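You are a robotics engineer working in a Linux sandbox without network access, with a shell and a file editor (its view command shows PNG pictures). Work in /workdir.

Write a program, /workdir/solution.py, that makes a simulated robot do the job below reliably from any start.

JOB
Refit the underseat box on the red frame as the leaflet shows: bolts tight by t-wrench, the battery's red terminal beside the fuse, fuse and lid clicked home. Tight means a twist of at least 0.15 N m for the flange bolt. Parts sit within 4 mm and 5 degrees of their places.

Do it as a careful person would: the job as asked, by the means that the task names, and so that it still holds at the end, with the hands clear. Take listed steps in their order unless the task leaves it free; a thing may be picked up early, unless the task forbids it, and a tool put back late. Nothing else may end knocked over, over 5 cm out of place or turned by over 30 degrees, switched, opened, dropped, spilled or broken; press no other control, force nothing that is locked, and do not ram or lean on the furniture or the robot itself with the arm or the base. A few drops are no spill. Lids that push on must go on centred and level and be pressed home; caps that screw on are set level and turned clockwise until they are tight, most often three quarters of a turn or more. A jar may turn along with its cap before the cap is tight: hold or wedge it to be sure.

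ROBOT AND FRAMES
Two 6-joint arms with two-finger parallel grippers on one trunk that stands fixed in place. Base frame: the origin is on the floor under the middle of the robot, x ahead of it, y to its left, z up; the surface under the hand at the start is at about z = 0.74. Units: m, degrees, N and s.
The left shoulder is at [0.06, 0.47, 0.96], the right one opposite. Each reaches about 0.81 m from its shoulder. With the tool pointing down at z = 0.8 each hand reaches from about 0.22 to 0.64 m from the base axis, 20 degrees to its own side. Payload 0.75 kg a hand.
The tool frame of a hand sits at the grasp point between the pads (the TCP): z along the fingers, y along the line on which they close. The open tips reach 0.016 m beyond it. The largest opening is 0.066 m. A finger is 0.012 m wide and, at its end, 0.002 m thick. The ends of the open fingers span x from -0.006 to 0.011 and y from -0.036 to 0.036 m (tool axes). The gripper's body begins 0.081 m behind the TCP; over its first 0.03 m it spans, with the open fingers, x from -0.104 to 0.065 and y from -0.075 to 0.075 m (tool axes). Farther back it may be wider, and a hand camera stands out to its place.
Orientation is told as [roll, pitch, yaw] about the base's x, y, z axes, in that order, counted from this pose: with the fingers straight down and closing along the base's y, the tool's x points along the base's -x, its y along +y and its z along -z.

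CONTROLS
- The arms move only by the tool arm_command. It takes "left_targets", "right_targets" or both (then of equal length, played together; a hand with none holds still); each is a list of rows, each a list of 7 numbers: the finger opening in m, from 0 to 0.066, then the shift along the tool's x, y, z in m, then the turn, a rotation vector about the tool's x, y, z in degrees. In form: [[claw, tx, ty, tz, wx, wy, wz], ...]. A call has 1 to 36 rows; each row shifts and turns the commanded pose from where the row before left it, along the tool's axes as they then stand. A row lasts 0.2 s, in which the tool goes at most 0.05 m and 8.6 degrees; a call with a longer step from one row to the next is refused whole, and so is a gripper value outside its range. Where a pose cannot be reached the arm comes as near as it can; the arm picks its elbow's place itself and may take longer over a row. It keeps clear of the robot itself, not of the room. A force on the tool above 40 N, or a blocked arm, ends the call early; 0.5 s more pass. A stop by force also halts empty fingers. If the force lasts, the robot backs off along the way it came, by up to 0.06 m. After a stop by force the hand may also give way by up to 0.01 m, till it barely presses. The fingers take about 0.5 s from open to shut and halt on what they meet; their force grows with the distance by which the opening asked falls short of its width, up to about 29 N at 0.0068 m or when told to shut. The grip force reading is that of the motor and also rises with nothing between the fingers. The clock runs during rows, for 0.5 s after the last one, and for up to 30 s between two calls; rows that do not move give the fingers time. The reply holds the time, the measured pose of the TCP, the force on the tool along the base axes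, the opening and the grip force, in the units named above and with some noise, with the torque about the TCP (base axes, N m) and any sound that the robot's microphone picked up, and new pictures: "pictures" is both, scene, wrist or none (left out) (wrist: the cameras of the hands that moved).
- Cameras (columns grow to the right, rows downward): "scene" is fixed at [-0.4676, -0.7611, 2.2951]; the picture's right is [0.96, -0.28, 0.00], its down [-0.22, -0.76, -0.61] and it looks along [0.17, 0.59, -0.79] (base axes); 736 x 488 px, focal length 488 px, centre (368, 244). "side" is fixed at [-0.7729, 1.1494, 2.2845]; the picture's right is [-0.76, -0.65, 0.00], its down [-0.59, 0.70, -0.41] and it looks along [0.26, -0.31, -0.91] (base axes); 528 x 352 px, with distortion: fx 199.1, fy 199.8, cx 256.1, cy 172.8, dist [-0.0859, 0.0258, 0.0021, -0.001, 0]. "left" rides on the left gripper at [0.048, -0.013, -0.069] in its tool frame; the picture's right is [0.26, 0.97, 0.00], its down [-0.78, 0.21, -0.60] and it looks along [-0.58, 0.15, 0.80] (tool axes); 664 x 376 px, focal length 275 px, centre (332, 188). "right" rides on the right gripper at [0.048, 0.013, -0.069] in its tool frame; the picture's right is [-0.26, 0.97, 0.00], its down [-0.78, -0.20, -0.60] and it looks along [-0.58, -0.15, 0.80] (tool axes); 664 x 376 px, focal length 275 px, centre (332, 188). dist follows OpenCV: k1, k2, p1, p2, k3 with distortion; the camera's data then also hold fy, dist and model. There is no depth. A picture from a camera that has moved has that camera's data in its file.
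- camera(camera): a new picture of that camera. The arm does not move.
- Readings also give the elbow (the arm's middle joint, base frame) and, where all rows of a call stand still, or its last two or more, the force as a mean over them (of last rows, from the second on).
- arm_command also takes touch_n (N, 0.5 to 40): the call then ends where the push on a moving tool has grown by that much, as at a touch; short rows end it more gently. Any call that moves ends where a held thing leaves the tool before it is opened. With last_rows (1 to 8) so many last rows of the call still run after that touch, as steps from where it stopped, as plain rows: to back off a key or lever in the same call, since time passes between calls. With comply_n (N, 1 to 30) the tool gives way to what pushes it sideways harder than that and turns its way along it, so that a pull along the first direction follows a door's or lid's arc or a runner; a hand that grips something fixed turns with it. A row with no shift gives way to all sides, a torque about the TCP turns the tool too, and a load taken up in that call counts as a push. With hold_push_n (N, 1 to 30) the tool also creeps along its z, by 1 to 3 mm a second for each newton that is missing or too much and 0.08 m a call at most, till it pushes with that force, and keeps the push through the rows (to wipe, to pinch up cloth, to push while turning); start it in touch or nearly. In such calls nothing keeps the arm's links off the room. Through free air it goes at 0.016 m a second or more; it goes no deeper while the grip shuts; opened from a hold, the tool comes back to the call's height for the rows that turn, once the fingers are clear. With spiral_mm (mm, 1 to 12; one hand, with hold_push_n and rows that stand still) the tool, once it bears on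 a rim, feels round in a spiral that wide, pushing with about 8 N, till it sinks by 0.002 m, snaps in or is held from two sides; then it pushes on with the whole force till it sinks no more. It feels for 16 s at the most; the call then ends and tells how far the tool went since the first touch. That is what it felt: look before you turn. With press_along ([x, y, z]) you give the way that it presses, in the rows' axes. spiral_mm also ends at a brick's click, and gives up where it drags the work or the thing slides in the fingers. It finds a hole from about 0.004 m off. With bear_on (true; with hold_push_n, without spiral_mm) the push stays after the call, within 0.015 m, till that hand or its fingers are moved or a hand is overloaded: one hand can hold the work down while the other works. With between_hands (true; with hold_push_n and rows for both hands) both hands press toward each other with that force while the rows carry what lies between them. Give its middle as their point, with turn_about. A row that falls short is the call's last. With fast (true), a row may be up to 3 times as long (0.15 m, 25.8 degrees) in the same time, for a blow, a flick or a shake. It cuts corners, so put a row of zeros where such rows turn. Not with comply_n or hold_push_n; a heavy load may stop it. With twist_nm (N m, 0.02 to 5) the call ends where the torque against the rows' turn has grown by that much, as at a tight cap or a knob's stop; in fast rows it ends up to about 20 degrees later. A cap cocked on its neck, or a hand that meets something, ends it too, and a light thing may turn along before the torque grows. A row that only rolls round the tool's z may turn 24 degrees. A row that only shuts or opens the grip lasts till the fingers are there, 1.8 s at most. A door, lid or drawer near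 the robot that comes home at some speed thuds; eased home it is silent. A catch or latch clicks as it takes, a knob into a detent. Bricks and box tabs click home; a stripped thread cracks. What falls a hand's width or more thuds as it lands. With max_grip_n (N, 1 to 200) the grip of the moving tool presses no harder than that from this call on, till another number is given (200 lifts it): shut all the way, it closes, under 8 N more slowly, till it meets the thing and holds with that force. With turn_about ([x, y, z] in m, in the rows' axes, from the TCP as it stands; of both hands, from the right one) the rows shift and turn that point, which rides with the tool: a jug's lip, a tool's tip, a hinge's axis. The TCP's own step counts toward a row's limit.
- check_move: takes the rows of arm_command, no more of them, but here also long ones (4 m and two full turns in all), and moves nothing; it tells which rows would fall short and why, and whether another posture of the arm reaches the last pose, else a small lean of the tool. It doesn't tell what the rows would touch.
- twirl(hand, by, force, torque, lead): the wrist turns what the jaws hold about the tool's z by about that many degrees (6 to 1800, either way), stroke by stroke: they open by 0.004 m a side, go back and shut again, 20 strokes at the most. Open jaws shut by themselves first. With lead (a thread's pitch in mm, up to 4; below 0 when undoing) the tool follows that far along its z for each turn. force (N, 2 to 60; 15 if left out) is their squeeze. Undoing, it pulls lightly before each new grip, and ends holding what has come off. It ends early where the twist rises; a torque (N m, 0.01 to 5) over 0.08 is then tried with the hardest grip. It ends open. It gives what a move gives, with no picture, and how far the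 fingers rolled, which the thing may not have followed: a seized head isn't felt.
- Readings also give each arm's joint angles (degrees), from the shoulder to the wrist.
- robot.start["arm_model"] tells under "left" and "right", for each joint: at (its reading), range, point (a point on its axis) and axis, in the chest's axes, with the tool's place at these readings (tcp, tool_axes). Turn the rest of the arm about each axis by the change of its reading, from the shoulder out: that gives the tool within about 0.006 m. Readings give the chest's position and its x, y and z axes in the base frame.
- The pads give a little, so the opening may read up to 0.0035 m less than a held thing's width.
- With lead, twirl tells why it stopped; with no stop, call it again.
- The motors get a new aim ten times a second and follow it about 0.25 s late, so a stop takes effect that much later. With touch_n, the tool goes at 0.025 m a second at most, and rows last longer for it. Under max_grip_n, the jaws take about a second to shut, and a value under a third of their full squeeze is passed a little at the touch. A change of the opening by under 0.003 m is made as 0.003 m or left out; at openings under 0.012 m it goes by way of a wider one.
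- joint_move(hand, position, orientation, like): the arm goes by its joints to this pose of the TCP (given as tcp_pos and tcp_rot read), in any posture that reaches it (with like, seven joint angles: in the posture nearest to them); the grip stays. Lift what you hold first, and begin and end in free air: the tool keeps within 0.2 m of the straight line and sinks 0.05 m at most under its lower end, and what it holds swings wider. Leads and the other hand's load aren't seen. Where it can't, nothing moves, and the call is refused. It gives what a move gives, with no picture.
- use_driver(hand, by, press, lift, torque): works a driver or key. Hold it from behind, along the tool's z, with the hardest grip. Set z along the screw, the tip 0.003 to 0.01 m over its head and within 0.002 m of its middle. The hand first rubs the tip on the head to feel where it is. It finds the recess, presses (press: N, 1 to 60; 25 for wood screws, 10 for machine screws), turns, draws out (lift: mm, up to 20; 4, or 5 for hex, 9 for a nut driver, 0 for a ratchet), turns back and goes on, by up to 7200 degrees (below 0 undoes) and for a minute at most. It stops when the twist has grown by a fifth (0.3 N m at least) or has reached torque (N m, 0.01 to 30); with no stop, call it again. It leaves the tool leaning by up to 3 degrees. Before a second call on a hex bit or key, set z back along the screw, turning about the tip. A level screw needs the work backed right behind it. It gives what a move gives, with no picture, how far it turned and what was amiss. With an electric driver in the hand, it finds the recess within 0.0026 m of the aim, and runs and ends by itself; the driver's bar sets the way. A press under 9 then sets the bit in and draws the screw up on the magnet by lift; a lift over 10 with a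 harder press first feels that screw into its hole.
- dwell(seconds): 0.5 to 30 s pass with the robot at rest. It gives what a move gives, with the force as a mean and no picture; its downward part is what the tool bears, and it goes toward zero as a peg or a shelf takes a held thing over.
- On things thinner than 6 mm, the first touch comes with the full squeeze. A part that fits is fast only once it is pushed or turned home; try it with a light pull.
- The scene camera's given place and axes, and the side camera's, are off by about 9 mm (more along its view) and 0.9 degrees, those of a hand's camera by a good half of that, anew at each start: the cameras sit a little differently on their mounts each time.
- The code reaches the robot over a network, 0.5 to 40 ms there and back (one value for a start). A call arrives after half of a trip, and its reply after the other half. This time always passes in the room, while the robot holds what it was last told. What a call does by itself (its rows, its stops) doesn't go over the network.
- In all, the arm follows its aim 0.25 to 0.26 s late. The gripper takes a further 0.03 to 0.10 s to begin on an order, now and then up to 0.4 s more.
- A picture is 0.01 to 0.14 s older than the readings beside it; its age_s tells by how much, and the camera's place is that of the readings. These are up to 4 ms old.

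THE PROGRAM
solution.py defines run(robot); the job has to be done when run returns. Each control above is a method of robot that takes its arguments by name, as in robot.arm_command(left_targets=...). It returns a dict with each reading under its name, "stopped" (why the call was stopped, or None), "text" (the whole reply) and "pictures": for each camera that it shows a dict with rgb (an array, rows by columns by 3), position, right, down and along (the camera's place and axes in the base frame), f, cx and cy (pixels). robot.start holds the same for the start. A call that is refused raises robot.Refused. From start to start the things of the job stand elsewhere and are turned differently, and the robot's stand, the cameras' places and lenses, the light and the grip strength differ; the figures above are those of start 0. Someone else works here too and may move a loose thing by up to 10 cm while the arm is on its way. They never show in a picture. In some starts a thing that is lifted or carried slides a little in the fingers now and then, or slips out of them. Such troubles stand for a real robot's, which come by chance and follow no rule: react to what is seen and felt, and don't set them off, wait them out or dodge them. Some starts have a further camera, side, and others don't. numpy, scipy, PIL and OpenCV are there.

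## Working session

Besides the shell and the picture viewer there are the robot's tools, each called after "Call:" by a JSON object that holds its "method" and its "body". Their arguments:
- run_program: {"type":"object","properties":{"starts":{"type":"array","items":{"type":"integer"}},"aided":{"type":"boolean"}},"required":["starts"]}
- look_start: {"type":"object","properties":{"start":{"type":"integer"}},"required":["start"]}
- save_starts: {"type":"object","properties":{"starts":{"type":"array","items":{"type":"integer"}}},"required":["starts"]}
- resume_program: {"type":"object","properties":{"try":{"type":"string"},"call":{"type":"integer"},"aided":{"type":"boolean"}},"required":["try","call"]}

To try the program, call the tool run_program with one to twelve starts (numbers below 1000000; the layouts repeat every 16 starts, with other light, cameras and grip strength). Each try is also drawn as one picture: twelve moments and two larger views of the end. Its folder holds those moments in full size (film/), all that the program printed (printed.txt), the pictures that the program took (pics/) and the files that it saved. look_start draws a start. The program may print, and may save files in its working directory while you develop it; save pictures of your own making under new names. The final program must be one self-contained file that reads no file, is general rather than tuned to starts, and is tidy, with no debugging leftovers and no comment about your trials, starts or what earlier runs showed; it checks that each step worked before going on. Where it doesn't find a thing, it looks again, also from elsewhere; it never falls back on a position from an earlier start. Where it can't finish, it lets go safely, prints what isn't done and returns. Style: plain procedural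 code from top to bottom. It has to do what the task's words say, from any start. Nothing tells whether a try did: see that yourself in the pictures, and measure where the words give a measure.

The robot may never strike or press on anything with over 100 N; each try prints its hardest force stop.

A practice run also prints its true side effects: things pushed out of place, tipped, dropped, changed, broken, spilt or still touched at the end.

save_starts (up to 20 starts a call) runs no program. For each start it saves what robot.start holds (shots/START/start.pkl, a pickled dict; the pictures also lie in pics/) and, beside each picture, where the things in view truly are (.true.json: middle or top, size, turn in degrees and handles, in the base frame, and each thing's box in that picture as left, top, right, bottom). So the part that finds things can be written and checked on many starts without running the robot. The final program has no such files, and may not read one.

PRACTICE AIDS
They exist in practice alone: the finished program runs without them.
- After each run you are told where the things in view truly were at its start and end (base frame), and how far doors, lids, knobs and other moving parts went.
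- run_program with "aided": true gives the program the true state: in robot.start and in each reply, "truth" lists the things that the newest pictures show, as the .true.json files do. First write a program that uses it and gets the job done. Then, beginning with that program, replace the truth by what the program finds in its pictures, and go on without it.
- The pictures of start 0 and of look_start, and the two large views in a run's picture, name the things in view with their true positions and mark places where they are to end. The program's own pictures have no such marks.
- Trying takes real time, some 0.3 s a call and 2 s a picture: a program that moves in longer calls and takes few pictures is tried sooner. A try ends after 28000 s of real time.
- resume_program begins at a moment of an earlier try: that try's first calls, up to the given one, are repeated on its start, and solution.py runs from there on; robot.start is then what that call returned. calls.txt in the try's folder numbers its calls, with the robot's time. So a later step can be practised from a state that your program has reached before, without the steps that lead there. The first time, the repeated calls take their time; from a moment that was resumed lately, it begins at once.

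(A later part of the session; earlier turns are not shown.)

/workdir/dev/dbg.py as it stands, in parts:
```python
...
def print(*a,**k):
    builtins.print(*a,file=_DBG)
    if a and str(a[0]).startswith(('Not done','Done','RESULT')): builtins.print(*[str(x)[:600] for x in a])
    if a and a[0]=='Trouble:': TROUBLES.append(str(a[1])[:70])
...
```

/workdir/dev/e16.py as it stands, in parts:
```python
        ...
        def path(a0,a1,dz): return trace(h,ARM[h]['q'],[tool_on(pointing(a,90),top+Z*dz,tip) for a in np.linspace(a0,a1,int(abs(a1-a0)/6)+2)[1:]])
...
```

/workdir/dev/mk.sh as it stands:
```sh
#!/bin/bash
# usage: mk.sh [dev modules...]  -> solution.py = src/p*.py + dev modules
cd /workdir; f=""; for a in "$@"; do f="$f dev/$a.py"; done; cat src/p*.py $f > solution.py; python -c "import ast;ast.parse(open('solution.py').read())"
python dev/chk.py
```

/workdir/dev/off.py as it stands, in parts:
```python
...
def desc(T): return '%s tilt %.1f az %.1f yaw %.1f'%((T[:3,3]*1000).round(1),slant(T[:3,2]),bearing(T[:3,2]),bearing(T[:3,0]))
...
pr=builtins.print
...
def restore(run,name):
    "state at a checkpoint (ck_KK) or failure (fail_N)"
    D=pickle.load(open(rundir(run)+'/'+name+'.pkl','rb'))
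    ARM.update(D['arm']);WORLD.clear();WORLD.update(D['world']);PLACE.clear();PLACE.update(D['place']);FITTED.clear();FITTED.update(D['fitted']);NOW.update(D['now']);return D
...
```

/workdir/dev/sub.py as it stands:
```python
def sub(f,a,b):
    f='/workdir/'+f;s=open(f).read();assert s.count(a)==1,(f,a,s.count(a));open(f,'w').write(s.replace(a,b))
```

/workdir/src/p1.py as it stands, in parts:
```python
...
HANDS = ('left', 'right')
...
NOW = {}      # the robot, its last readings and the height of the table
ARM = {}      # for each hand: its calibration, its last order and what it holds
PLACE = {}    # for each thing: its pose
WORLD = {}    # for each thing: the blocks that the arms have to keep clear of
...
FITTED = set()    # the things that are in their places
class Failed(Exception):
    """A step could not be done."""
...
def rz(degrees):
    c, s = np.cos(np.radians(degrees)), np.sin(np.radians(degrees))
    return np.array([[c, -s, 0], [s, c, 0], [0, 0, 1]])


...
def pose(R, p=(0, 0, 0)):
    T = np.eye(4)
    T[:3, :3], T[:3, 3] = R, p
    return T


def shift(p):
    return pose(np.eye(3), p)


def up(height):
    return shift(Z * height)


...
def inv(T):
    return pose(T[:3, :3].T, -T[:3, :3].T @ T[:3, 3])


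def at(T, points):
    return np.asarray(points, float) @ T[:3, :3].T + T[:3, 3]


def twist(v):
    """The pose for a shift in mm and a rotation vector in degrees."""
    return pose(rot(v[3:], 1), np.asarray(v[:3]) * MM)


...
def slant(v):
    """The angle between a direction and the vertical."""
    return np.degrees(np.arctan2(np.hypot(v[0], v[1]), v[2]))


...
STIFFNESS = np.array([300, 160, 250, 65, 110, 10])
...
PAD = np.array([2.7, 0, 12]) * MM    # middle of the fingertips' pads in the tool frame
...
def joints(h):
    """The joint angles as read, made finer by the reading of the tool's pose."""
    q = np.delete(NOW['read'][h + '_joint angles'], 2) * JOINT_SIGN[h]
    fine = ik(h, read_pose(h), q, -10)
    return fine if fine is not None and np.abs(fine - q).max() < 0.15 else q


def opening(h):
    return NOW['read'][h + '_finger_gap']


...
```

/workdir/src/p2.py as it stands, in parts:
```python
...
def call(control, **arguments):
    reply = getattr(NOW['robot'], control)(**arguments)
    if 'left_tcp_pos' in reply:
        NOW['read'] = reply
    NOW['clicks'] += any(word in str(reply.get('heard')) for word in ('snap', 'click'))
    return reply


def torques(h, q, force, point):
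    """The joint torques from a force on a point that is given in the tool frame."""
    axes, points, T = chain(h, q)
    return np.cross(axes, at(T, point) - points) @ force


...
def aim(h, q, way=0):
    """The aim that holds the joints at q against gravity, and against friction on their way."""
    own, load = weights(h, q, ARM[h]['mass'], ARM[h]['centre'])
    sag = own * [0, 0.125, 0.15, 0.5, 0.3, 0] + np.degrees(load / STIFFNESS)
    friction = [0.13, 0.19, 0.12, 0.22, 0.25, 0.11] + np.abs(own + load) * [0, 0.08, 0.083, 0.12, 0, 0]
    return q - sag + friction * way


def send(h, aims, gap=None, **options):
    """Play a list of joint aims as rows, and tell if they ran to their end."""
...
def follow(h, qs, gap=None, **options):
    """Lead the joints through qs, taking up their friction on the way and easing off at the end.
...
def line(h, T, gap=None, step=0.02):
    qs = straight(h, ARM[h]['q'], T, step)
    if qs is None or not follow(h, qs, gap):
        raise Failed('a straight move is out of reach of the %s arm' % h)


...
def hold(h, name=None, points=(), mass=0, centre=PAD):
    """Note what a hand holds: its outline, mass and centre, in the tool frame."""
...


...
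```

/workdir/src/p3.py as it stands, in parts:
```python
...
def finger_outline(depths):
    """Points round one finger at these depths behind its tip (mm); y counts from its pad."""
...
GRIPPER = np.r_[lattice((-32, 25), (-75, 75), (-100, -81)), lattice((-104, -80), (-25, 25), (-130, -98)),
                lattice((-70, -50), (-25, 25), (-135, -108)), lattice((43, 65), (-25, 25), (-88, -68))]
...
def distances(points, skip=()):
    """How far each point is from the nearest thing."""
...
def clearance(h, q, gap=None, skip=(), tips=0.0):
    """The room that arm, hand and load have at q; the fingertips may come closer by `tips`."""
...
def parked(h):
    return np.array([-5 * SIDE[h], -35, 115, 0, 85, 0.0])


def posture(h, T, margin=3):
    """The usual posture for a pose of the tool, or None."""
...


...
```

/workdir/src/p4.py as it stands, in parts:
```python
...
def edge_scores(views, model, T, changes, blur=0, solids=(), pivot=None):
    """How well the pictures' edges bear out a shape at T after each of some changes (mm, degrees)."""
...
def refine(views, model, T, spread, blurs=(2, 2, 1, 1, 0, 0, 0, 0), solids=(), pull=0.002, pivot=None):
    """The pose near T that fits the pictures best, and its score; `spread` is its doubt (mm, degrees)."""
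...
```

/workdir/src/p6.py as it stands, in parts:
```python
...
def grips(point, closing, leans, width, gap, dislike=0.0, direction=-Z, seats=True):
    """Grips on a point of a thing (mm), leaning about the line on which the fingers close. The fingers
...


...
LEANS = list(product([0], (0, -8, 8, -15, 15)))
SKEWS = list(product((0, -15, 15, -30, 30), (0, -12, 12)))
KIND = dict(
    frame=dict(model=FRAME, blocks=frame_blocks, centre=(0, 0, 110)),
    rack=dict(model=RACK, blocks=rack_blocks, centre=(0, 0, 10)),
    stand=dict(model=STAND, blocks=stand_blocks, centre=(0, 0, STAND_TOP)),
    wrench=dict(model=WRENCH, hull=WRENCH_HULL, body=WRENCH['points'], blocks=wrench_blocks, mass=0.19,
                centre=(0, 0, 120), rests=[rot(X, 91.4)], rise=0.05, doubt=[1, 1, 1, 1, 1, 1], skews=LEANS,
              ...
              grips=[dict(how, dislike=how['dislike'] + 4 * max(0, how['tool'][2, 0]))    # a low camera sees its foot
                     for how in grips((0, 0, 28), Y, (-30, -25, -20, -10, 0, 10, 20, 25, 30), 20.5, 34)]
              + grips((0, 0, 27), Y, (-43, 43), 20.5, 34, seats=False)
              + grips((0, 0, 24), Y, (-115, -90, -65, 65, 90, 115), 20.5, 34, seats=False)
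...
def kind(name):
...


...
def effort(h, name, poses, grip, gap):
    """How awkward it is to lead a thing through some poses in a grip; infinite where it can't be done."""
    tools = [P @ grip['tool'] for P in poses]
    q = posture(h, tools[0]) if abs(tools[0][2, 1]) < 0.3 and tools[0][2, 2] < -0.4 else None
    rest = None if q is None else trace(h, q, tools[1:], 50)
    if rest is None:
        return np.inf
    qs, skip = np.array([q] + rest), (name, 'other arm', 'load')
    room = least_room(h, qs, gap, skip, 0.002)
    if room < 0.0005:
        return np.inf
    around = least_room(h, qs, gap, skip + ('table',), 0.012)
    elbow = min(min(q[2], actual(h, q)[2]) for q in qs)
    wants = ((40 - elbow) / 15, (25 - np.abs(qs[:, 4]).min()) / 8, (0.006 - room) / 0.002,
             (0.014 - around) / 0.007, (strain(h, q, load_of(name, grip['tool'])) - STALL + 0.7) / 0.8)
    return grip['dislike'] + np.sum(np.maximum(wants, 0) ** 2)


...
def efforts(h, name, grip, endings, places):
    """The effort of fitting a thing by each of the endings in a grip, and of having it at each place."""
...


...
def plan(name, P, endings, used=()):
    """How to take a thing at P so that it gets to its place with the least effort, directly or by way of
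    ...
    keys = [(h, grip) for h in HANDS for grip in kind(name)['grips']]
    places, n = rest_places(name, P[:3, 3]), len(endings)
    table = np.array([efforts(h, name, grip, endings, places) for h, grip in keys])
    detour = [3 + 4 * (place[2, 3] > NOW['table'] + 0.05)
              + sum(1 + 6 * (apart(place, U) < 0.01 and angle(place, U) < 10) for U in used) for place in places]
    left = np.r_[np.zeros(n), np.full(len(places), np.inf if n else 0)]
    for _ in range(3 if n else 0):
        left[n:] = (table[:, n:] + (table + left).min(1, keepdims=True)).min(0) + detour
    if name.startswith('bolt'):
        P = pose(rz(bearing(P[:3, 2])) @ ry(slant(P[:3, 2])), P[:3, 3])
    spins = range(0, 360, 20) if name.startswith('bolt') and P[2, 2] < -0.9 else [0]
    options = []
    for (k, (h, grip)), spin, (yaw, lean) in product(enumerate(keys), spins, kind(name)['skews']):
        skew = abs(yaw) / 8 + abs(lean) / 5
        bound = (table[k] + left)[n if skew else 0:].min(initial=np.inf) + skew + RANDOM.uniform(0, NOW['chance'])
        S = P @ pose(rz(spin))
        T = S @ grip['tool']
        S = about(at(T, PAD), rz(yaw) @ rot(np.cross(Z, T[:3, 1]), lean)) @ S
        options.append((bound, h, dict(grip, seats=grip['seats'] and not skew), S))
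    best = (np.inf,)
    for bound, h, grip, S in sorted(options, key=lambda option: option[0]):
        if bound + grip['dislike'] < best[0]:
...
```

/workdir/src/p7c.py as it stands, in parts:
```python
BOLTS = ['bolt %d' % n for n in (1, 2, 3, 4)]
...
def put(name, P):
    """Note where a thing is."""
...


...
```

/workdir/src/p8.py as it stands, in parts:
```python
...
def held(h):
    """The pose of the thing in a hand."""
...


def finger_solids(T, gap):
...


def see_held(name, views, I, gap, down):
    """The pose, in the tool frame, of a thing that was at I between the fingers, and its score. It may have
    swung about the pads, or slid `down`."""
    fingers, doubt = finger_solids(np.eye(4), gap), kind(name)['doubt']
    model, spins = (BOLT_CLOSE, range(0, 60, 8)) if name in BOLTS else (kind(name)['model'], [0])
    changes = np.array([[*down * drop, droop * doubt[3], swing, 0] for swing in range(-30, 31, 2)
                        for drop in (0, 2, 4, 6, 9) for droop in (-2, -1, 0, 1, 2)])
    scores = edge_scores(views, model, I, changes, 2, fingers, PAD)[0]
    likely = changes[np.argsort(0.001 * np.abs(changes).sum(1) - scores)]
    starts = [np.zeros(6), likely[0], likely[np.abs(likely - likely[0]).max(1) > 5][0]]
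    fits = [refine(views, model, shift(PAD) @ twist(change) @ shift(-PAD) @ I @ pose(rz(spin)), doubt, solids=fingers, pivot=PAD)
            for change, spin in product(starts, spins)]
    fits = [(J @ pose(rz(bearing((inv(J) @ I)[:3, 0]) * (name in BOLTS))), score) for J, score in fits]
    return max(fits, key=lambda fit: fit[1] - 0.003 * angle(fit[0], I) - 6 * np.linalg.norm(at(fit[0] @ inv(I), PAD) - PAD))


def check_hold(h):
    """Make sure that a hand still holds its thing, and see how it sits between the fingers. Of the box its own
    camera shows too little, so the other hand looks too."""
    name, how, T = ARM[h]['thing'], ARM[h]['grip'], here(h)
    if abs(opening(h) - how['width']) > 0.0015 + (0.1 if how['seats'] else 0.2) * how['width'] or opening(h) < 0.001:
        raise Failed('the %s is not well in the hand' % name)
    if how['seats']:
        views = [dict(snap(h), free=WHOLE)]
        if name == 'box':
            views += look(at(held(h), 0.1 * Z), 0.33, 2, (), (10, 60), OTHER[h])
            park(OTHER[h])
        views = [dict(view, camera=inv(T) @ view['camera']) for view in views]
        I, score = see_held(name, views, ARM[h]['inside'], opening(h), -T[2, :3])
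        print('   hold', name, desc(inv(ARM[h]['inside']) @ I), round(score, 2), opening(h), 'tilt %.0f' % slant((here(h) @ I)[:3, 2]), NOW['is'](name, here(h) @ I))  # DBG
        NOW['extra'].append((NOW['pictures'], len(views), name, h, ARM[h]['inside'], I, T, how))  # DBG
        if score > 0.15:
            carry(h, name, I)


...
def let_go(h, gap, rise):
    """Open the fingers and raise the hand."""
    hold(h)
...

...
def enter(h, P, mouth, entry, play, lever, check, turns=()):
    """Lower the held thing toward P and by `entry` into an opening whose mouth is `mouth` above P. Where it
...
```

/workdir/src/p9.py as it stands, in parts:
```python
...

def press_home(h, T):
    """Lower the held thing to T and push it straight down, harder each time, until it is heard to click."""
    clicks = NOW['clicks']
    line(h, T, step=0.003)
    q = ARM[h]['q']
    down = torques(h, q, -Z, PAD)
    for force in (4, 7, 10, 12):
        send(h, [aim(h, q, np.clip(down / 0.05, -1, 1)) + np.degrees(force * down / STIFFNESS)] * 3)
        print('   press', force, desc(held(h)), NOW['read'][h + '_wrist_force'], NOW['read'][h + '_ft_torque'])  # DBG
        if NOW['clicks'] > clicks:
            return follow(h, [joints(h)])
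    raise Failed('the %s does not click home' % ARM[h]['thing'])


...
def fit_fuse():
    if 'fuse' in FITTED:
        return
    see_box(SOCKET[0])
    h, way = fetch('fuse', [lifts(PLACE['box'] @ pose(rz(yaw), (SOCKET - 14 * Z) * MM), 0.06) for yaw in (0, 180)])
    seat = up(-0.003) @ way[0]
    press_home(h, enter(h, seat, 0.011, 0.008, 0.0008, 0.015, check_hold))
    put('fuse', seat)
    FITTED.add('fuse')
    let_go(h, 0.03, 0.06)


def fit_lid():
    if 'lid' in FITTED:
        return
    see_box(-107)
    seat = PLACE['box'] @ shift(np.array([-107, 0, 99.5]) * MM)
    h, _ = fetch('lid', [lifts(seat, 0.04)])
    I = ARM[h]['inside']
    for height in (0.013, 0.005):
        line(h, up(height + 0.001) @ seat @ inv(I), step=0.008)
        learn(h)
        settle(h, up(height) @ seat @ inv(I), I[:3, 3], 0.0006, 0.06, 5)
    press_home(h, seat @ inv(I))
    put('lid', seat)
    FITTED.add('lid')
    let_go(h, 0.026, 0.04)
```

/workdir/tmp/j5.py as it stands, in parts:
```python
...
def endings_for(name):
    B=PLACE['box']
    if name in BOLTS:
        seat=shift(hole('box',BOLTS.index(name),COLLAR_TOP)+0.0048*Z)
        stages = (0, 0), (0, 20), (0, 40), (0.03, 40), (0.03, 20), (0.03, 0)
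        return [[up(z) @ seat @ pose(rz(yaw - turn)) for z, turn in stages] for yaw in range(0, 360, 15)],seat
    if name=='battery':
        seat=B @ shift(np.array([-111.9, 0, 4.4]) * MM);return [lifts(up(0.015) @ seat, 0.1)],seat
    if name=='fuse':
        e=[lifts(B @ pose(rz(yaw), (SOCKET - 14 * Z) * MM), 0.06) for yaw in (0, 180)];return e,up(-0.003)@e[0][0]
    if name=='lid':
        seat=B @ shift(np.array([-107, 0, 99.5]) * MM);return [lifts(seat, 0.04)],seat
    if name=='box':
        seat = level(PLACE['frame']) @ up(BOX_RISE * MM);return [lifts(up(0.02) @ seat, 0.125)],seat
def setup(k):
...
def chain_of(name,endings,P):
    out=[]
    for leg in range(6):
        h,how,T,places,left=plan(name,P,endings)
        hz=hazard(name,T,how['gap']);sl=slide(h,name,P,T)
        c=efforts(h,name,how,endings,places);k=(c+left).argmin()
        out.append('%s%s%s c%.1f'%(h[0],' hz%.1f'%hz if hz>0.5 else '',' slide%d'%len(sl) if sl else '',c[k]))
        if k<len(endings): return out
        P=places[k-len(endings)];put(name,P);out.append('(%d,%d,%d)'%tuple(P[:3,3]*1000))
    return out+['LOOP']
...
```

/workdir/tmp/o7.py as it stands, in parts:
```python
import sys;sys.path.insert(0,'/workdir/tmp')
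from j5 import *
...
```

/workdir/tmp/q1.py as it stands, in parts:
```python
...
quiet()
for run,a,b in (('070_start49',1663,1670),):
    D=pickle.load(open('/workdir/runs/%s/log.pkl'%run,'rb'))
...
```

```bash
cd /workdir; cat src/p7.py src/p7a.py src/p7b.py src/p7c.py
```

```text
# ------------------------------------------------- survey and calibration

def survey():
    for h in HANDS[::-1]:
        park(h)
    WORLD['unseen'] = UNSEEN
    views = survey_half('left') + survey_half('right')
    del WORLD['unseen']
    return views


def survey_half(h):
    """Pictures of one half of the bench from high up, in postures that differ as much as they can."""
    chosen = [ARM[h]['q']]
    for y, x in product((0.55, 0.4, 0.25, 0.1, -0.05), (0.28, 0.4, 0.52, 0.64)):
        tries = (solve(h, look_pose(h, np.array([x, y * SIDE[h], NOW['table']]), *how), parked(h), 10)
                 for how in RANDOM.uniform((0.26, 0, -180, -180), (0.5, 42, 180, 180), (400, 4)))
        options = [q for q in tries if q is not None and -80 < q[0] * SIDE[h] < 25 and abs(q[3]) < 110
                   and abs(q[4]) > 12 and abs(q[5]) < 130 and 0.02 < clearance(h, q, 0.066) < 0.07]
        options.sort(key=lambda q: np.linalg.norm((q - chosen) * [1, 2, 1.5, 1, 1, 0.5], axis=1).min())
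        chosen += options[-1:]
    views, left = [], chosen[1:]
    while left:
        travel(h, left.pop(np.argmin(np.abs(left - ARM[h]['q']).max(1))), 0.066)
        views.append(snap(h))
    park(h)
    return views


def plan_view(view, image, corner, size, z, pixel):
    """An image of a view as seen from above on the level z: rows run along x, columns along y.
    Gives it, the part of it that the view covers, and the map from it to the picture."""
    camera = view['camera']
    to_picture = LENS @ camera[:3, :3].T @ np.c_[Y * pixel, X * pixel, np.r_[corner, z] - camera[:3, 3]]
    flat, free = (cv2.warpPerspective(layer, to_picture, size[::-1], flags=cv2.INTER_LINEAR | cv2.WARP_INVERSE_MAP)
                  for layer in (image, view['free']))
    rows, columns = np.ogrid[:size[0], :size[1]]
    depth = to_picture[2, 0] * columns + to_picture[2, 1] * rows + to_picture[2, 2]
    return flat, np.uint8((free > 0) & (depth > 0.02) & (depth < 0.65)), to_picture


def features(view):
    """Marks that can be recognised from another side: their rays in the camera's frame, and their looks."""
    corner = on_plane(view['camera'], [[332, 130]], NOW['table'])[0, :2] - 0.4
    grey = cv2.cvtColor(view['rgb'], cv2.COLOR_RGB2GRAY)
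    flat, covered, to_picture = plan_view(view, grey, corner, (800, 800), NOW['table'], MM)
    sift = cv2.SIFT_create(2500, contrastThreshold=0.008, edgeThreshold=8, enable_precise_upscale=True)
    found = sift.detect(cv2.GaussianBlur(flat, (0, 0), 0.6), cv2.erode(covered, np.ones((11, 11))))
    keys = [cv2.KeyPoint(*place, size, 0, 0, octave) for place, size, octave
            in sorted({(k.pt, k.size, k.octave) for k in found}) if 2 < size < 18]
    if len(keys) < 2:
        return np.zeros((0, 3)), np.zeros((0, 128), np.float32)
    keys, looks = sift.compute(flat, keys)
    sights = unit(np.array([(*k.pt, 1) for k in keys]) @ (np.linalg.inv(LENS) @ to_picture).T)
    return sights, np.sqrt(looks / (looks.sum(1, keepdims=True) + 1e-9))


def matches(views):
    """The marks that two views share: for each, the two views' numbers and the two rays."""
    marks = [features(view) for view in views]
    ground = []
    for view, (sights, _) in zip(views, marks):
        d = sights @ view['camera'][:3, :3].T
        ground.append(view['camera'][:3, 3] + d * (NOW['table'] + 0.02 - view['camera'][2, 3]) / d[:, 2:])
    rows = []
    for i, j in combinations(range(len(views)), 2):
        if min(len(ground[i]), len(ground[j])) > 10 and apart(views[i]['camera'], views[j]['camera']) > 0.03:
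            alike = marks[i][1] @ marks[j][1].T
            a = np.flatnonzero(alike.max(1) > 0.9)
            alike = alike[a] * (cdist(ground[i][a], ground[j]) < 0.12)
            b, first = alike.argmax(1), alike.max(1)
            mutual = first >= alike.max(0, initial=0)[b]
            alike[np.arange(len(a)), b] = 0
            good = mutual & (first > 0.9) & (1 - first < 0.55 * (1 - alike.max(1)))
            if good.sum() > 7:
                rows += [(i, j, marks[i][0][k], marks[j][0][n], good.sum()) for k, n in zip(a[good], b[good])]
    return [np.array(column) for column in zip(*rows)]


def meetings(cameras, i, j, sights_i, sights_j):
    """Where the two rays of each match meet, by how many pixels they miss, and the pixels per m of height."""
    a, b = (np.einsum('nij,nj->ni', cameras[k, :3, :3], s) for k, s in ((i, sights_i), (j, sights_j)))
    base, normal = cameras[j, :3, 3] - cameras[i, :3, 3], np.cross(a, b)
    square = np.sum(normal ** 2, 1) + 1e-6
    far_a, far_b = (np.sum(np.cross(base, d) * normal, 1) / square for d in (b, a))
    points = cameras[i, :3, 3] + (a * far_a[:, None] + base + b * far_b[:, None]) / 2
    spread = np.hypot(*(np.linalg.norm(np.cross(base, d), axis=1) for d in (a, b)))
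    return points, FOCAL * np.sum(base * normal, 1) / spread, FOCAL * np.sqrt(square) / 0.5


def calibrate(views):
    """Find how each arm leans, how far its joints are off and how its camera sits, so that all views agree
    with each other and with a level bench. Gives the marks' places."""
    i, j, sights_i, sights_j, shared = matches(views)
    doubt = np.tile([1.5, 1.5, 1, 0.3, 0.3, 0.02] + [1, 1, 1, 2.5, 2.5, 2] + [4, 4, 9, 0.3, 0.3, 0.3], 2)

    def observe(x):
        for h, part in zip(HANDS, x.reshape(2, 3, 6)):
            base = about(SHOULDER[h], rot(part[0, 3:], 1))
            bias = (fk(h, AHEAD) - base @ fk(h, AHEAD + part[1]))[:3, 3] + part[0, :3] * MM
            ARM[h].update(base=base, bias=bias, offsets=part[1], mount=MOUNT[h] @ twist(part[2]))
        cameras = np.array([tool_at(v['hand'], v['q']) @ ARM[v['hand']]['mount'] for v in views])
        points, misses, sharpness = meetings(cameras, i, j, sights_i, sights_j)
        return np.r_[misses, (points[:, 2] - NOW['table']) * sharpness], points

    x = np.zeros(36)
    for scale in (40, 25, 15, 10, 6, 4, 3, 2, 1.5, 1, 0.9, 0.8, 0.8, 0.8):
        slopes = np.transpose([observe(x + step)[0] for step in np.diag(doubt) * 0.01])
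        errors, points = observe(x)
        slopes = (slopes - errors[:, None]) / 0.01
        on_bench = (np.abs(points[:, 2] - NOW['table']) < 0.004) * (scale < 1) * 0.5
        weights = np.r_[np.ones(len(i)), on_bench] / np.tile(1 + shared / 20, 2) / (1 + (errors / scale) ** 2) ** 2
        x -= doubt * np.linalg.solve((slopes.T * weights) @ slopes + np.eye(36), (slopes.T * weights) @ errors + x / doubt)
    errors, points = observe(x)
    for view in views:
        place_view(view)
    good = np.abs(errors[:len(i)]) < 1
    return points[good]


# ----------------------------------------------------------- finding things

def plan_edges(view, corner, size, z, pixel, contrast):
    """The edges in a plan view: their strength, and a vector with twice the angle of their normal."""
    flat, covered, _ = plan_view(view, log_image(view), corner, size, z, pixel)
    yy, xy, xx = products(flat)
    strength = np.sqrt(xx + yy) + 1e-6
    return np.dstack([xx + yy, xx - yy, 2 * xy]) / (strength * (strength + contrast))[..., None], covered


def edge_map(views, corner, size, z, pixel):
    """The edges that the views agree on at the level z."""
    total, count = np.zeros((*size, 2), np.float32), np.zeros((*size, 1), np.float32)
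    for view in views:
        edges, covered = plan_edges(view, corner, size, z, pixel, 0.04)
        covered = cv2.erode(covered, np.ones((3, 3)))[..., None]
        total += edges[..., 1:] * covered
        count += covered
    return total / (count + 1)


def peaks(image, window):
    found = np.argwhere((image == cv2.dilate(image, np.ones((window, window)))) & (image > 0))
    return found[np.argsort(-image[tuple(found.T)])]


def yellowness(colours):
    return np.minimum(colours[..., 0], colours[..., 1]) - colours[..., 2]


def specks(name, views, centre, reach, z):
    """The places on the level z where the views agree on something yellow like the fuse, or with edges all
    round like a bolt, and how marked each of them is."""
    pixel = 1.5 * MM
    corner, size = np.asarray(centre[:2]) - reach, tuple(int(n) for n in 2 * reach * np.ones(2) / pixel)
    layers = []
    for view in views:
        if name == 'fuse':
            flat, covered, _ = plan_view(view, log_image(view), corner, size, z, pixel)
            marked = 150 * cv2.GaussianBlur(yellowness(flat), (0, 0), 4)
        else:
            edges, covered = plan_edges(view, corner, size, z, pixel, 0.1)
            edges = cv2.GaussianBlur(edges, (0, 0), 1.8)
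            marked = 500 * (edges[..., 0] - np.hypot(edges[..., 1], edges[..., 2]))
        layers.append(np.uint8(np.where(cv2.erode(covered, np.ones((9, 9))), np.clip(marked, 0, 254), 255)))
    layers = np.sort(layers, 0)
    count = np.sum(layers < 255, 0)
    median = cv2.blur(np.float32(np.take_along_axis(layers, count[None] // 2, 0)[0] * (count > 2)), (3, 3))
    return [(median[i, j], np.r_[corner + np.array([i, j]) * pixel, z]) for i, j in peaks(median, 9)[:500]]


def candidates(views, model, R, centre, reach, floor):
    """Where a shape that is tipped by R may rest on a floor within `reach` of a place: the edges that it shows
    from above are matched with those of the views."""
    P = resting(model, R, np.zeros(3))
    above = dict(camera=pose(DOWN, 0.8 * Z), free=np.ones((HEIGHT, WIDTH)))
    points, normals, weights = seen_edges(above, model, P)
    near = np.abs(points[:, 2:] - points[:, 2]) < 0.0045
    chosen = near[np.argmax(near @ weights)]
    points, normals, weights = points[chosen], normals[chosen] * [-1, 1], weights[chosen]
    radius = np.linalg.norm(points[:, :2], axis=1).max()
    pixel = np.clip(radius / 40, MM, 2 * MM)
    half = int(radius / pixel) + 3
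    corner = np.asarray(centre[:2]) - reach - half * pixel
    size = tuple(int(n) for n in 2 * (reach * np.ones(2) / pixel + half) + 1)
    edges = edge_map(views, corner, size, NOW['table'] + floor + points[:, 2].mean(), pixel)
    best, best_yaw = -1, 0
    for yaw in np.arange(0, 360, np.degrees(2.5 * pixel / radius)):
        template = np.zeros((2 * half + 1, 2 * half + 1, 2), np.float32)
        double = np.radians(2 * (bearing(normals.T) + yaw))
        cells = np.round(points @ rz(yaw).T / pixel).astype(int) + half
        np.add.at(template, (cells[:, 0], cells[:, 1]), np.c_[np.cos(double), np.sin(double)] * weights[:, None])
        match = cv2.matchTemplate(edges, cv2.GaussianBlur(template, (0, 0), 0.8), cv2.TM_CCORR) / weights.sum()
        best, best_yaw = np.maximum(best, match), np.where(match > best, yaw, best_yaw)
    return [pose(rz(best_yaw[i, j]), np.r_[corner + (np.array([i, j]) + half) * pixel, NOW['table'] + floor]) @ P
            for i, j in peaks(best, 13)[:3]]


BOLTS = ['bolt %d' % n for n in (1, 2, 3, 4)]
BENCH = np.array([0.52, 0]), np.array([0.28, 0.66])    # the middle and the half size of what the hands can reach
SURE = 0.27                                            # a large thing that fits with this score is there
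COLOURS = np.array([[1, 1, 1], [2, 0, -2], [-1, 2, -1]]).T * [1 / 3, 0.7, 0.7]


def put(name, P):
    """Note where a thing is."""
    PLACE[name] = P
    WORLD[name] = kind(name)['blocks'](P)


def middle(name, P=None):
    return at(PLACE[name] if P is None else P, np.array(kind(name)['centre']) * MM)


def floors(place):
    """The heights of what a small thing at about a place may lie on."""
    heights = place[2] + np.arange(-24, 16, 0.5) * MM
    columns = [np.r_[xy, 0] + heights[:, None] * Z for xy in ring(6, 4) * MM + place[:2]]
    solid = [heights[distances(column, BOLTS + ['fuse', 'astray']) < 0] for column in columns]
    return {inside[-1] for inside in solid if len(inside)}


def levels(name):
    """The heights above the table on which a thing may lie, once it has been carried about."""
    if name == 'box':
        return np.array([0, BOX_RISE, 45, 80, PLATE_TOP]) * MM
    in_box = [4.4, COLLAR_TOP] + ([] if 'lies' in kind(name) else [34, 99.5])
    return np.array([0] + [BOX_RISE + z for z in in_box if 'box' in FITTED]) * MM


def redness(views, points):
    colours = [cv2.remap(view['rgb'], np.float32(project(view['camera'], points))[None], None, cv2.INTER_LINEAR)
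               for view in views]
    return np.mean(np.log(np.array(colours) + 25.0) @ [1, -0.5, -0.5])


def distinctness(view, model, T):
    """How much the colours within a shape's outline differ from all around it, and suit the thing: the fuse
    is yellow, and a bolt is not brown."""
    pixels = np.clip(project(view['camera'], at(T, model['points'])), 0, [WIDTH - 1, HEIGHT - 1])
    corner = np.maximum(pixels.min(0) - 10, 0).astype(int)
    part = tuple(slice(a, int(b) + 10) for a, b in zip(corner, pixels.max(0)))[::-1]
    free, image = view['free'][part], log_image(dict(rgb=view['rgb'][part]))
    mask = np.zeros_like(free)
    for faces in model['solids']:
        own = (model['points'] @ faces[:, :3].T - faces[:, 3]).max(1) < 0.1 * MM
        cv2.fillConvexPoly(mask, cv2.convexHull(np.int32((pixels[own] - corner) * 8 + 0.5)), 1, shift=3)
    away = cv2.distanceTransform(1 - mask, cv2.DIST_L2, 3)
    inside, around = image[cv2.erode(mask, np.ones((3, 3))) * free > 0], image[(away > 2.5) & (away < 8)]
    if min(len(inside), len(around)) < 10:
        return 0
    gaps = np.percentile(cdist(inside[::len(inside) // 300 + 1] @ COLOURS, around @ COLOURS), 3, axis=1)
    alien = 1.2 - 2 * np.percentile(yellowness(inside), 75) if model is FUSE else np.percentile(inside @ [1, 0, -1], 75)
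    return 0.5 * np.mean(gaps / (gaps + 0.08)) - 0.3 * max(0, alien)


def likeness(name, views, T):
    """The pose near T of the fuse or a bolt, and how well its edges and colours bear it out."""
    model = kind(name)['model']
    T, score = refine(views, model, T, [1, 1, 0.7, 3, 3, 6], (1.3, 1, 1, 0, 0, 0))
    return T, score + sum(distinctness(view, model, T) for view in views) / max(len(views), 1)


def ruled_out(name, P):
    """A small thing cannot be inside another, nor where the fingers keep missing it; and a collar of the box
    only looks like a bolt on its head."""
    centre = middle(name, P)
    collar = cdist(at(inv(PLACE['box']), [centre])[:, :2], HOLES * MM).min() < 0.005 and P[2, 2] < -0.9
    misses = sum(np.linalg.norm(centre - other) < 0.008 for other in NOW['missed'])
    return collar or misses > 2 or distances(centre[None], ('table', 'astray', name))[0] < 0.002


def fit_small(name, views, place):
    """The pose and likeness of a bolt or fuse that lies, in whatever way, close to a place."""
    K, views = kind(name), showing(views, place)[:3]
    grid = np.pad(lattice((-11, 11), (-11, 11), (0, 0), 1.4) / MM, ((0, 0), (0, 3)))
    fits = []
    for R in K['lies']:
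        found = []
        for floor, yaw in product(floors(place), range(0, 360 if abs(R[2, 2]) < 0.9 else 180, 18)):
            T = resting(K['model'], rz(yaw) @ R, np.r_[place[:2], floor])
            scores = edge_scores(views, K['model'], T, grid, 1.3)[0]
            found.append((scores.max(), shift(grid[scores.argmax(), :3] * MM) @ T))
        fits += [likeness(name, views, T) for _, T in sorted(found, key=lambda fit: -fit[0])[:3]]
    return max((fit for fit in fits if not ruled_out(name, fit[0])), key=lambda fit: fit[1], default=(shift(place), 0))


def fit_large(name, views, P):
    """The pose of a thing that stands at about P, or there the other way round, and its score."""
    views = showing(views, middle(name, P))[:6]
    spread = [2.5, 2.5, 1, 0.3, 0.3, 1.5] if P[2, 3] < NOW['table'] + 0.01 * P[2, 2] else [4, 4, 7, 4, 4, 2.5]
    P, score = max((refine(views, kind(name)['model'], P @ pose(rz(turn)), spread) for turn in (0, 180)),
                   key=lambda fit: fit[1])
    if name == 'battery' and views:
        pad = lattice((-16, 6), (34, 54), (86.7, 86.7), 4)
        if redness(views, at(P, pad)) > redness(views, at(P, pad * [1, -1, 1])):
            P, score = refine(views, BATTERY, P @ pose(rz(180)), spread)
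    return P, score


def find_large(name, views, centre, reach, heights, R=np.eye(3)):
    """Find a thing in the views, within `reach` of a place and at one of some heights above the table."""
    fits = [fit_large(name, views, P) for floor in heights
            for P in candidates(views, kind(name)['model'], R, centre, reach, floor)]
    P, score = max(fits, key=lambda fit: fit[1], default=(None, 0))
    print('   found', name, P is not None and desc(P), round(score, 2))  # DBG
    if score > SURE:
        put(name, P)
    return score > SURE


def find_small(names, views, centre, reach, heights):
    """Look closer at each place where the views hint at the fuse or a bolt, until these are all found."""
    hints = [(mark, place) for floor in heights
             for mark, place in specks(names[0], views, centre, reach, NOW['table'] + floor + 0.009)
             if any(abs(place[2] - z - 0.005) < 0.011 for z in floors(place))
             and distances(place + np.outer([0.008, 0.02], Z), ('table', 'rack', 'astray')).min() > 0.003]
    likely, certain = kind(names[0])['scores']
    close, tried, fits = [], [], []
    for _, place in sorted(hints, key=lambda hint: -hint[0]):
        if sum(score > certain for _, score in fits) == len(names) or len(tried) > 12 + 25 * np.max(reach):
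            break
        if any(np.linalg.norm(place - other) < 0.007 for other in tried):
            continue
        tried.append(place)
        if len(showing(close, place, 0.26)) < 2:
            close = close[-20:] + look(np.r_[place[:2], max(floors(place)) + 0.008], 0.19, 2, ('astray',), (0, 35))
        P, score = fit_small(names[0], close, place)
        print('   speck', names[0], (place * 1000).round(), desc(P), round(score, 2), NOW['is'](names[0], P))  # DBG
        same = [fit for fit in fits if np.linalg.norm(middle(names[0], fit[0]) - middle(names[0], P)) < 0.011]
        if score > max([likely] + [fit[1] for fit in same]):
            fits = [fit for fit in fits if not any(fit is other for other in same)] + [(P, score)]
    for name, (P, _) in zip(names, sorted(fits, key=lambda fit: -fit[1])):
        put(name, P)
    return len(fits) >= len(names)


def map_room(marks):
    """From the marks of the survey: the free part of the bench, the leaning leaflet and the room's side."""
    R = rz(wrap(bearing(PLACE['frame'][:3, 0]), 90))
    bench = marks[np.abs(marks[:, 2] - NOW['table']) < 0.002] @ R
    low, high = np.percentile(bench, (0.3, 99.7), axis=0) / MM
    NOW['spots'] = lattice((low[0] + 25, high[0] - 25), (low[1] + 25, high[1] - 25), [NOW['table'] / MM] * 2, 15) @ R.T
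    side = min(-620, low[1] - 70, at(PLACE['box'], outline('box'))[:, 1].min() / MM - 70)
    WORLD['room'] = [TRUNK, block(np.eye(4), (-600, 600), (-1200, side), (0, 2000))]
    heights = marks[:, 2] - NOW['table']
    raised = marks[(heights > 0.025) & (heights < 0.13) & (distances(marks, ('table',)) > 0.02)] - Z * NOW['table']
    best = (0,)
    for yaw in np.arange(-40, 40, 0.5):
        T = pose(rz(yaw) @ ry(-LEAFLET_SLOPE), Z * NOW['table'])
        local = raised @ T[:3, :3]
        for depth in local[::len(local) // 100 + 1, 2]:
            flat = local[np.abs(local[:, 2] - depth) < 0.003]
            best = max(best, (len(flat), T, flat), key=lambda b: b[0])
    if best[0] > 7:
        (_, right, front), (_, left, _) = np.percentile(best[2], (2, 98), axis=0) / MM
        foot = -front / np.tan(np.radians(LEAFLET_SLOPE))
        WORLD['room'].append(block(best[1], (foot, foot + 335), (min(right, left - 450), max(left, right + 450)),
                                   (front - 200, front + 6)))


def explore():
    """Calibrate the arms and find everything."""
    WORLD.clear()
    PLACE.clear()
    WORLD['room'] = UNSEEN
    views = survey()
    marks = calibrate(views)
    for name in ('frame', 'box', 'battery', 'lid', 'rack', 'wrench'):
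        if not find_large(name, views, *BENCH, [STAND_FLOOR * MM * (name == 'wrench')]):
            raise Failed('the %s was not found' % name)
    stand = pose(rz(bearing(PLACE['rack'][:3, 0])), np.r_[PLACE['wrench'][:2, 3], NOW['table']])
    put('stand', stand)
    map_room(marks)
    if not all([find_small(names, views, *BENCH, [0]) for names in (['fuse'], BOLTS)]) and NOW['chance'] < 2:
        raise Failed('the fuse or a bolt was not found')


def seek(name):
    """Find a thing that isn't where it was: around that place, else anywhere on the bench or in the box."""
    def find(views, centre, reach):
        if 'lies' in kind(name):
            return find_small([name], views, centre, reach, levels(name))
        return find_large(name, views, centre, reach, levels(name), kind(name)['rests'][0])

    found, before = False, WORLD.pop(name, [])
    if name in PLACE:
        last = middle(name)
        size = np.linalg.norm(outline(name) - np.array(kind(name)['centre']) * MM, axis=1).max() / MM
        below = last - np.outer(np.arange(0, 0.6, 0.005), Z)
        centre = below[np.argmax(distances(below) < 0.01)]
        top = (centre[2] - NOW['table']) / MM + min(2 * size, 120)
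        WORLD['astray'] = [block(shift(np.r_[centre[:2], NOW['table']]), *[(-size - 100, size + 100)] * 2, (0, top))]
        WORLD['astray'] += before
        found = find(look(centre, 0.3, 6, list(WORLD), (0, 30)), centre, 0.14)
    if not found and 'box' in FITTED:
        views = [view for x in (-110, 0, 100) for view in
                 look(at(PLACE['box'], np.array([x, 0, 5]) * MM), 0.28, 3, ('astray',), (0, 20))]
        found = find(views, middle('box'), 0.2)
    found = found or find(survey(), *BENCH)
    WORLD.pop('astray', None)
    if not found:
        if before:
            WORLD[name] = before
        raise Failed('the %s was not found' % name)


def in_place(name, views):
    """Tell if the views show a thing about where it is believed to be, and note where exactly."""
    if 'lies' in kind(name):
        P, score = fit_small(name, views, middle(name))
    else:
        P, score = refine(showing(views, middle(name)), kind(name)['model'], PLACE[name], [3, 3, 0.5, 0.2, 0.2, 2.5])
    if views: print('   see', name, desc(P), round(score, 2), NOW['is'](name, P))  # DBG
    there = score > kind(name).get('scores', [SURE])[0]
    if there:
        put(name, P)
    return there


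def locate(name):
    """Look where a thing is now, and also its large neighbours: someone may have moved them."""
    for attempt in range(3):
        if name in WORLD:
            views = look(middle(name), 0.16 if 'lies' in kind(name) else 0.22, 2, (name,))
            if in_place(name, views):
                break
        seek(name)
    else:
        raise Failed('the %s was not found' % name)
    for other in ('battery', 'lid'):
        if other != name and other not in FITTED and np.linalg.norm((middle(other) - middle(name))[:2]) < 0.27:
            if not (other in WORLD and (in_place(other, showing(views, middle(other), 0.3))
                                        or in_place(other, look(middle(other), 0.25, 2, (other,))))):
                seek(other)
```

```bash
cd /workdir; cp -r src tmp/bak/src_1700; cat > tmp/ed.py <<'E'
exec(open('/workdir/dev/sub.py').read())
sub('src/p2.py',"""    NOW['clicks'] += any(word in str(reply.get('heard')) for word in ('snap', 'click'))
""","""    heard = str(reply.get('heard'))
    NOW['clicks'] += heard.count('snap') + heard.count('click') - heard.count('pop')
""")
sub('src/p9.py','''def press_home(h, T):
    """Lower the held thing to T and push it straight down, harder each time, until it is heard to click."""
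    clicks = NOW['clicks']
    line(h, T, step=0.003)
    q = ARM[h]['q']
    down = torques(h, q, -Z, PAD)
    for force in (4, 7, 10, 12):
        send(h, [aim(h, q, np.clip(down / 0.05, -1, 1)) + np.degrees(force * down / STIFFNESS)] * 3)
        print('   press', force, desc(held(h)), NOW['read'][h + '_wrist_force'], NOW['read'][h + '_ft_torque'])  # DBG
        if NOW['clicks'] > clicks:
            return follow(h, [joints(h)])
    raise Failed('the %s does not click home' % ARM[h]['thing'])
''','''def push_down(h, force):
    """Push straight down with about this force, from where the hand was last led."""
    q = ARM[h]['q']
    down = torques(h, q, -Z, PAD)
    send(h, [aim(h, q, np.clip(down / 0.05, -1, 1)) + np.degrees(force * down / STIFFNESS)] * 3)


def press_home(h, T, seat, gap):
    """Lower the tool to T and push, harder each time, until the held thing is heard to click into its seat
    and does not pop out as the fingers open."""
    name, clicks = ARM[h]['thing'], NOW['clicks']
    line(h, T, step=0.003)
    for force in (4, 7, 10, 12):
        push_down(h, force)
        print('   press', force, desc(held(h)), NOW['read'][h + '_wrist_force'], NOW['read'][h + '_ft_torque'])  # DBG
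        if NOW['clicks'] > clicks:
            push_down(h, 0.5)
            grip(h, gap)
            print('   opened', desc(held(h)), NOW['read'][h + '_wrist_force'], NOW['clicks'] - clicks)  # DBG
            if NOW['clicks'] > clicks:
                put(name, seat)
                FITTED.add(name)
                return let_go(h, gap, 0.05)
            grip(h, 0)
    raise Failed('the %s does not click home' % name)
''')
sub('src/p9.py','''    press_home(h, enter(h, seat, 0.011, 0.008, 0.0008, 0.015, check_hold))
    put('fuse', seat)
    FITTED.add('fuse')
    let_go(h, 0.03, 0.06)
''','''    press_home(h, enter(h, seat, 0.011, 0.008, 0.0008, 0.015, check_hold), seat, 0.028)
''')
sub('src/p9.py','''    press_home(h, seat @ inv(I))
    put('lid', seat)
    FITTED.add('lid')
    let_go(h, 0.026, 0.04)
''','''    press_home(h, seat @ inv(I), seat, 0.026)
''')
sub('src/p6.py',"""                     for how in grips((0, 0, 28), Y, (-30, -25, -20, -10, 0, 10, 20, 25, 30), 20.5, 34)]
""","""                     for lean in range(-30, 31, 5) for how in grips((0.12 * lean, 0, 30), Y, [lean], 20.5, 34)]
""")
sub('src/p8.py',"""def see_held(name, views, I, gap, down):
    \"\"\"The pose, in the tool frame, of a thing that was at I between the fingers, and its score. It may have
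    swung about the pads, or slid `down`.\"\"\"
    fingers, doubt = finger_solids(np.eye(4), gap), kind(name)['doubt']
""","""def see_held(name, views, I, gap, T):
    \"\"\"The pose, in the frame of the tool at T, of a thing that was at I between the fingers, and its score.
    It may have swung about the pads or slid down, and the box may hide some of it.\"\"\"
    box = [np.c_[faces[:, :3] @ T[:3, :3], faces[:, 3] - faces[:, :3] @ T[:3, 3]] for faces in WORLD.get('box', [])]
    solids, doubt, down = finger_solids(np.eye(4), gap) + box, kind(name)['doubt'], -T[2, :3]
""")
sub('src/p8.py',"scores = edge_scores(views, model, I, changes, 2, fingers, PAD)[0]","scores = edge_scores(views, model, I, changes, 2, solids, PAD)[0]")
sub('src/p8.py',"""    fits = [refine(views, model, shift(PAD) @ twist(change) @ shift(-PAD) @ I @ pose(rz(spin)), doubt, solids=fingers, pivot=PAD)
            for change, spin in product(starts, spins)]
""","""    fits = [refine(views, model, shift(PAD) @ twist(change) @ shift(-PAD) @ I @ pose(rz(spin)), doubt,
                   solids=solids, pivot=PAD) for change, spin in product(starts, spins)]
""")
sub('src/p8.py',"opening(h), -T[2, :3])","opening(h), T)")
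sub('src/p6.py',"SKEWS = list(product((0, -15, 15, -30, 30), (0, -12, 12)))","SKEWS = list(product((0, -15, 15, -30, 30, -45, 45), (0, -12, 12, -24, 24)))")
sub('src/p6.py',"""    spins = range(0, 360, 20) if name.startswith('bolt') and P[2, 2] < -0.9 else [0]
    options = []
    for (k, (h, grip)), spin, (yaw, lean) in product(enumerate(keys), spins, kind(name)['skews']):
""","""    spins, skews = (range(0, 360, 20), LEANS) if name in BOLTS and P[2, 2] < -0.9 else ([0], kind(name)['skews'])
    options = []
    for (k, (h, grip)), spin, (yaw, lean) in product(enumerate(keys), spins, skews):
""")
sub('src/p6.py',"    if name.startswith('bolt'):\n        P = pose","    if name in BOLTS:\n        P = pose")
E
python tmp/ed.py; dev/mk.sh dbg stop short; grep -n "heard" runs/07*/debug.txt | awk -F'heard:' '{print $2}' | sort | uniq -c; cat > tmp/o8.py <<'E'
import sys;sys.path.insert(0,'/workdir/tmp')
from j5 import *
for k in map(int,sys.argv[1:]):
    setup(k)
    for name in ['box']+BOLTS+['battery']:
        e,seat=endings_for(name);put(name,seat);FITTED.add(name)
    e,seat=endings_for('fuse');t=time.time();P=PLACE['fuse'];out=[]
    try:
      for leg in range(6):
        h,how,T,places,left=plan('fuse',P,e)
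        c=efforts(h,'fuse',how,e,places);j=(c+left).argmin()
        out.append('%s lean%.0f c%.1f'%(h[0],slant(-how['tool'][:3,2]),c[j]))
        if j<len(e):
            T=up(-0.003)@e[j][0]@how['tool']
            F=finger_outline(np.arange(0,95,2))+Y*0.0104;F2=finger_outline(np.arange(0,95,2))+Y*0.014
            out.append('room %.1f open %.1f cam %.2f'%(*[distances(at(T,np.r_[f,f*[1,-1,1],GRIPPER]),('fuse',)).min()*1000 for f in (F,F2)],how['tool'][2,0]));break
        P=places[j-len(e)];put('fuse',P);out.append('(%d,%d,%d)'%tuple(P[:3,3]*1000))
    except Failed: out.append('FAILED')
    pr(k,*out,'%.0fs'%(time.time()-t),flush=True)
E
export OMP_NUM_THREADS=1; (python tmp/o8.py 0 1 2 3 4 5 6 7 > tmp/o8a.txt 2>&1 & python tmp/o8.py 8 9 10 11 12 14 15 > tmp/o8b.txt 2>&1; wait); cat tmp/o8a.txt tmp/o8b.txt
```

```text
      1  pop
     15  snap
      1  thud
0 l lean115 c0.9 (280,187,746) l lean43 c0.4 (283,189,740) l lean0 c0.0 room 3.1 open 3.1 cam 0.00 29s
1 FAILED 12s
2 l lean43 c0.4 (329,7,740) r lean20 c0.1 room 2.0 open 2.0 cam -0.34 22s
3 l lean43 c0.4 (286,188,740) l lean0 c0.0 room 3.1 open 3.1 cam 0.00 21s
4 l lean90 c1.6 (332,254,746) l lean43 c0.4 (329,0,740) l lean25 c0.1 room 3.2 open 1.1 cam -0.42 33s
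5 l lean90 c0.7 (359,298,746) l lean43 c0.4 (376,0,740) l lean25 c0.2 room 3.2 open 1.1 cam -0.42 53s
6 l lean90 c0.7 (324,216,746) l lean43 c0.4 (333,216,740) l lean10 c0.1 room 4.1 open 3.3 cam -0.17 33s
7 l lean65 c1.4 (280,181,740) l lean10 c0.0 room 4.1 open 3.3 cam -0.17 21s
8 l lean115 c0.7 (477,294,746) l lean43 c0.4 (460,294,740) l lean0 c0.0 room 3.1 open 3.1 cam 0.00 41s
9 l lean43 c0.4 (516,431,740) l lean5 c0.0 room 3.6 open 3.6 cam -0.09 26s
10 l lean43 c0.4 (461,214,740) l lean15 c0.1 room 4.7 open 2.6 cam -0.26 27s
11 l lean90 c0.7 (276,204,746) l lean43 c0.4 (279,202,740) l lean10 c0.0 room 4.1 open 3.3 cam -0.17 30s
12 l lean43 c0.4 (327,196,740) l lean0 c0.0 room 3.1 open 3.1 cam 0.00 21s
14 r lean43 c0.4 (283,2,740) r lean0 c0.0 room 3.1 open 3.1 cam 0.00 23s
15 l lean90 c0.7 (271,178,746) l lean43 c0.4 (280,178,740) l lean10 c0.0 room 4.1 open 3.3 cam -0.17 31s
```

```bash
cd /workdir; cat > tmp/o9.py <<'E'
import sys;sys.path.insert(0,'/workdir/tmp')
from j5 import *
def show():
    e,seat=endings_for('fuse');pr('fuse',desc(PLACE['fuse']),'seat',desc(seat))
    for h in HANDS:
      out=[]
      for how in KIND['fuse']['grips']:
        if how['seats']:
          for way in e:
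            c=effort(h,'fuse',way,how,0.0255)
            T=way[0]@how['tool'];q=posture(h,T)
            if q is not None and q[2]<60: out.append('lean%.0f cam%.1f c%.1f room %.1f elbow %.0f'%(slant(-how['tool'][:3,2]),how['tool'][2,0],c,clearance(h,q,0.0255,('fuse','other arm','load'),0.002)*1000,q[2]))
      pr(h,*out,sep='\n   ')
setup(1)
for name in ['box']+BOLTS+['battery']:
    e,seat=endings_for(name);put(name,seat);FITTED.add(name)
show()
restore('070_start49','ck_13');NOW['chance']=0
for h in HANDS: ARM[h]['q']=parked(h);hold(h)
show()
E
OMP_NUM_THREADS=1 python tmp/o9.py
```

```text
fuse [ 416.6 -501.6  778.1] tilt 171.7 az 161.9 yaw 174.8 seat [491.8 -28.9 813.9] tilt 0.0 az 0.0 yaw -89.8
left
   lean30 cam0.5 c7.3 room 2.3 elbow 34
   lean30 cam-0.5 cinf room 4.9 elbow 31
   lean25 cam0.4 cinf room 4.9 elbow 16
   lean25 cam0.4 cinf room 4.9 elbow 16
   lean30 cam-0.5 cinf room 4.9 elbow 31
   lean30 cam0.5 c7.3 room 2.3 elbow 34
right
   lean30 cam0.5 c5.1 room 2.6 elbow 58
   lean30 cam-0.5 c1.6 room 3.6 elbow 56
   lean25 cam0.4 c2.8 room 4.0 elbow 53
   lean25 cam-0.4 c0.4 room 4.9 elbow 51
   lean20 cam0.3 c1.5 room 5.4 elbow 46
   lean20 cam-0.3 c0.2 room 6.1 elbow 44
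   lean15 cam0.3 c2.0 room 5.8 elbow 38
   lean15 cam-0.3 c2.2 room 6.9 elbow 34
   lean10 cam0.2 cinf room 5.8 elbow 24
   lean10 cam0.2 cinf room 5.8 elbow 24
   lean15 cam-0.3 c2.2 room 6.9 elbow 34
   lean15 cam0.3 c2.0 room 5.8 elbow 38
   lean20 cam-0.3 c0.2 room 6.1 elbow 44
   lean20 cam0.3 c1.5 room 5.4 elbow 46
   lean25 cam-0.4 c0.4 room 4.9 elbow 51
   lean25 cam0.4 c2.8 room 4.0 elbow 53
   lean30 cam-0.5 c1.6 room 3.6 elbow 56
   lean30 cam0.5 c5.1 room 2.6 elbow 58
fuse [465.  218.2 752.7] tilt 93.7 az -67.0 yaw -168.1 seat [492.9 -27.8 812.2] tilt 0.6 az -6.8 yaw -90.0
left
   lean30 cam0.5 c7.5 room 2.3 elbow 33
   lean30 cam-0.5 cinf room 4.9 elbow 30
   lean30 cam-0.5 cinf room 4.9 elbow 30
   lean30 cam0.5 c7.5 room 2.3 elbow 33
right
   lean30 cam0.5 c5.1 room 2.6 elbow 58
   lean30 cam-0.5 c1.6 room 3.6 elbow 56
   lean25 cam0.4 c2.8 room 4.0 elbow 52
   lean25 cam-0.4 c0.4 room 4.9 elbow 50
   lean20 cam0.3 c1.5 room 5.4 elbow 46
   lean20 cam-0.3 c0.2 room 6.1 elbow 43
   lean15 cam0.3 c2.1 room 5.8 elbow 37
   lean15 cam-0.3 c2.6 room 6.9 elbow 34
   lean10 cam0.2 cinf room 5.8 elbow 23
   lean10 cam0.2 cinf room 5.8 elbow 23
   lean15 cam-0.3 c2.6 room 6.9 elbow 34
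   lean15 cam0.3 c2.1 room 5.8 elbow 37
   lean20 cam-0.3 c0.2 room 6.1 elbow 43
   lean20 cam0.3 c1.5 room 5.4 elbow 46
   lean25 cam-0.4 c0.4 room 4.9 elbow 50
   lean25 cam0.4 c2.8 room 4.0 elbow 52
   lean30 cam-0.5 c1.6 room 3.6 elbow 56
   lean30 cam0.5 c5.1 room 2.6 elbow 58
```

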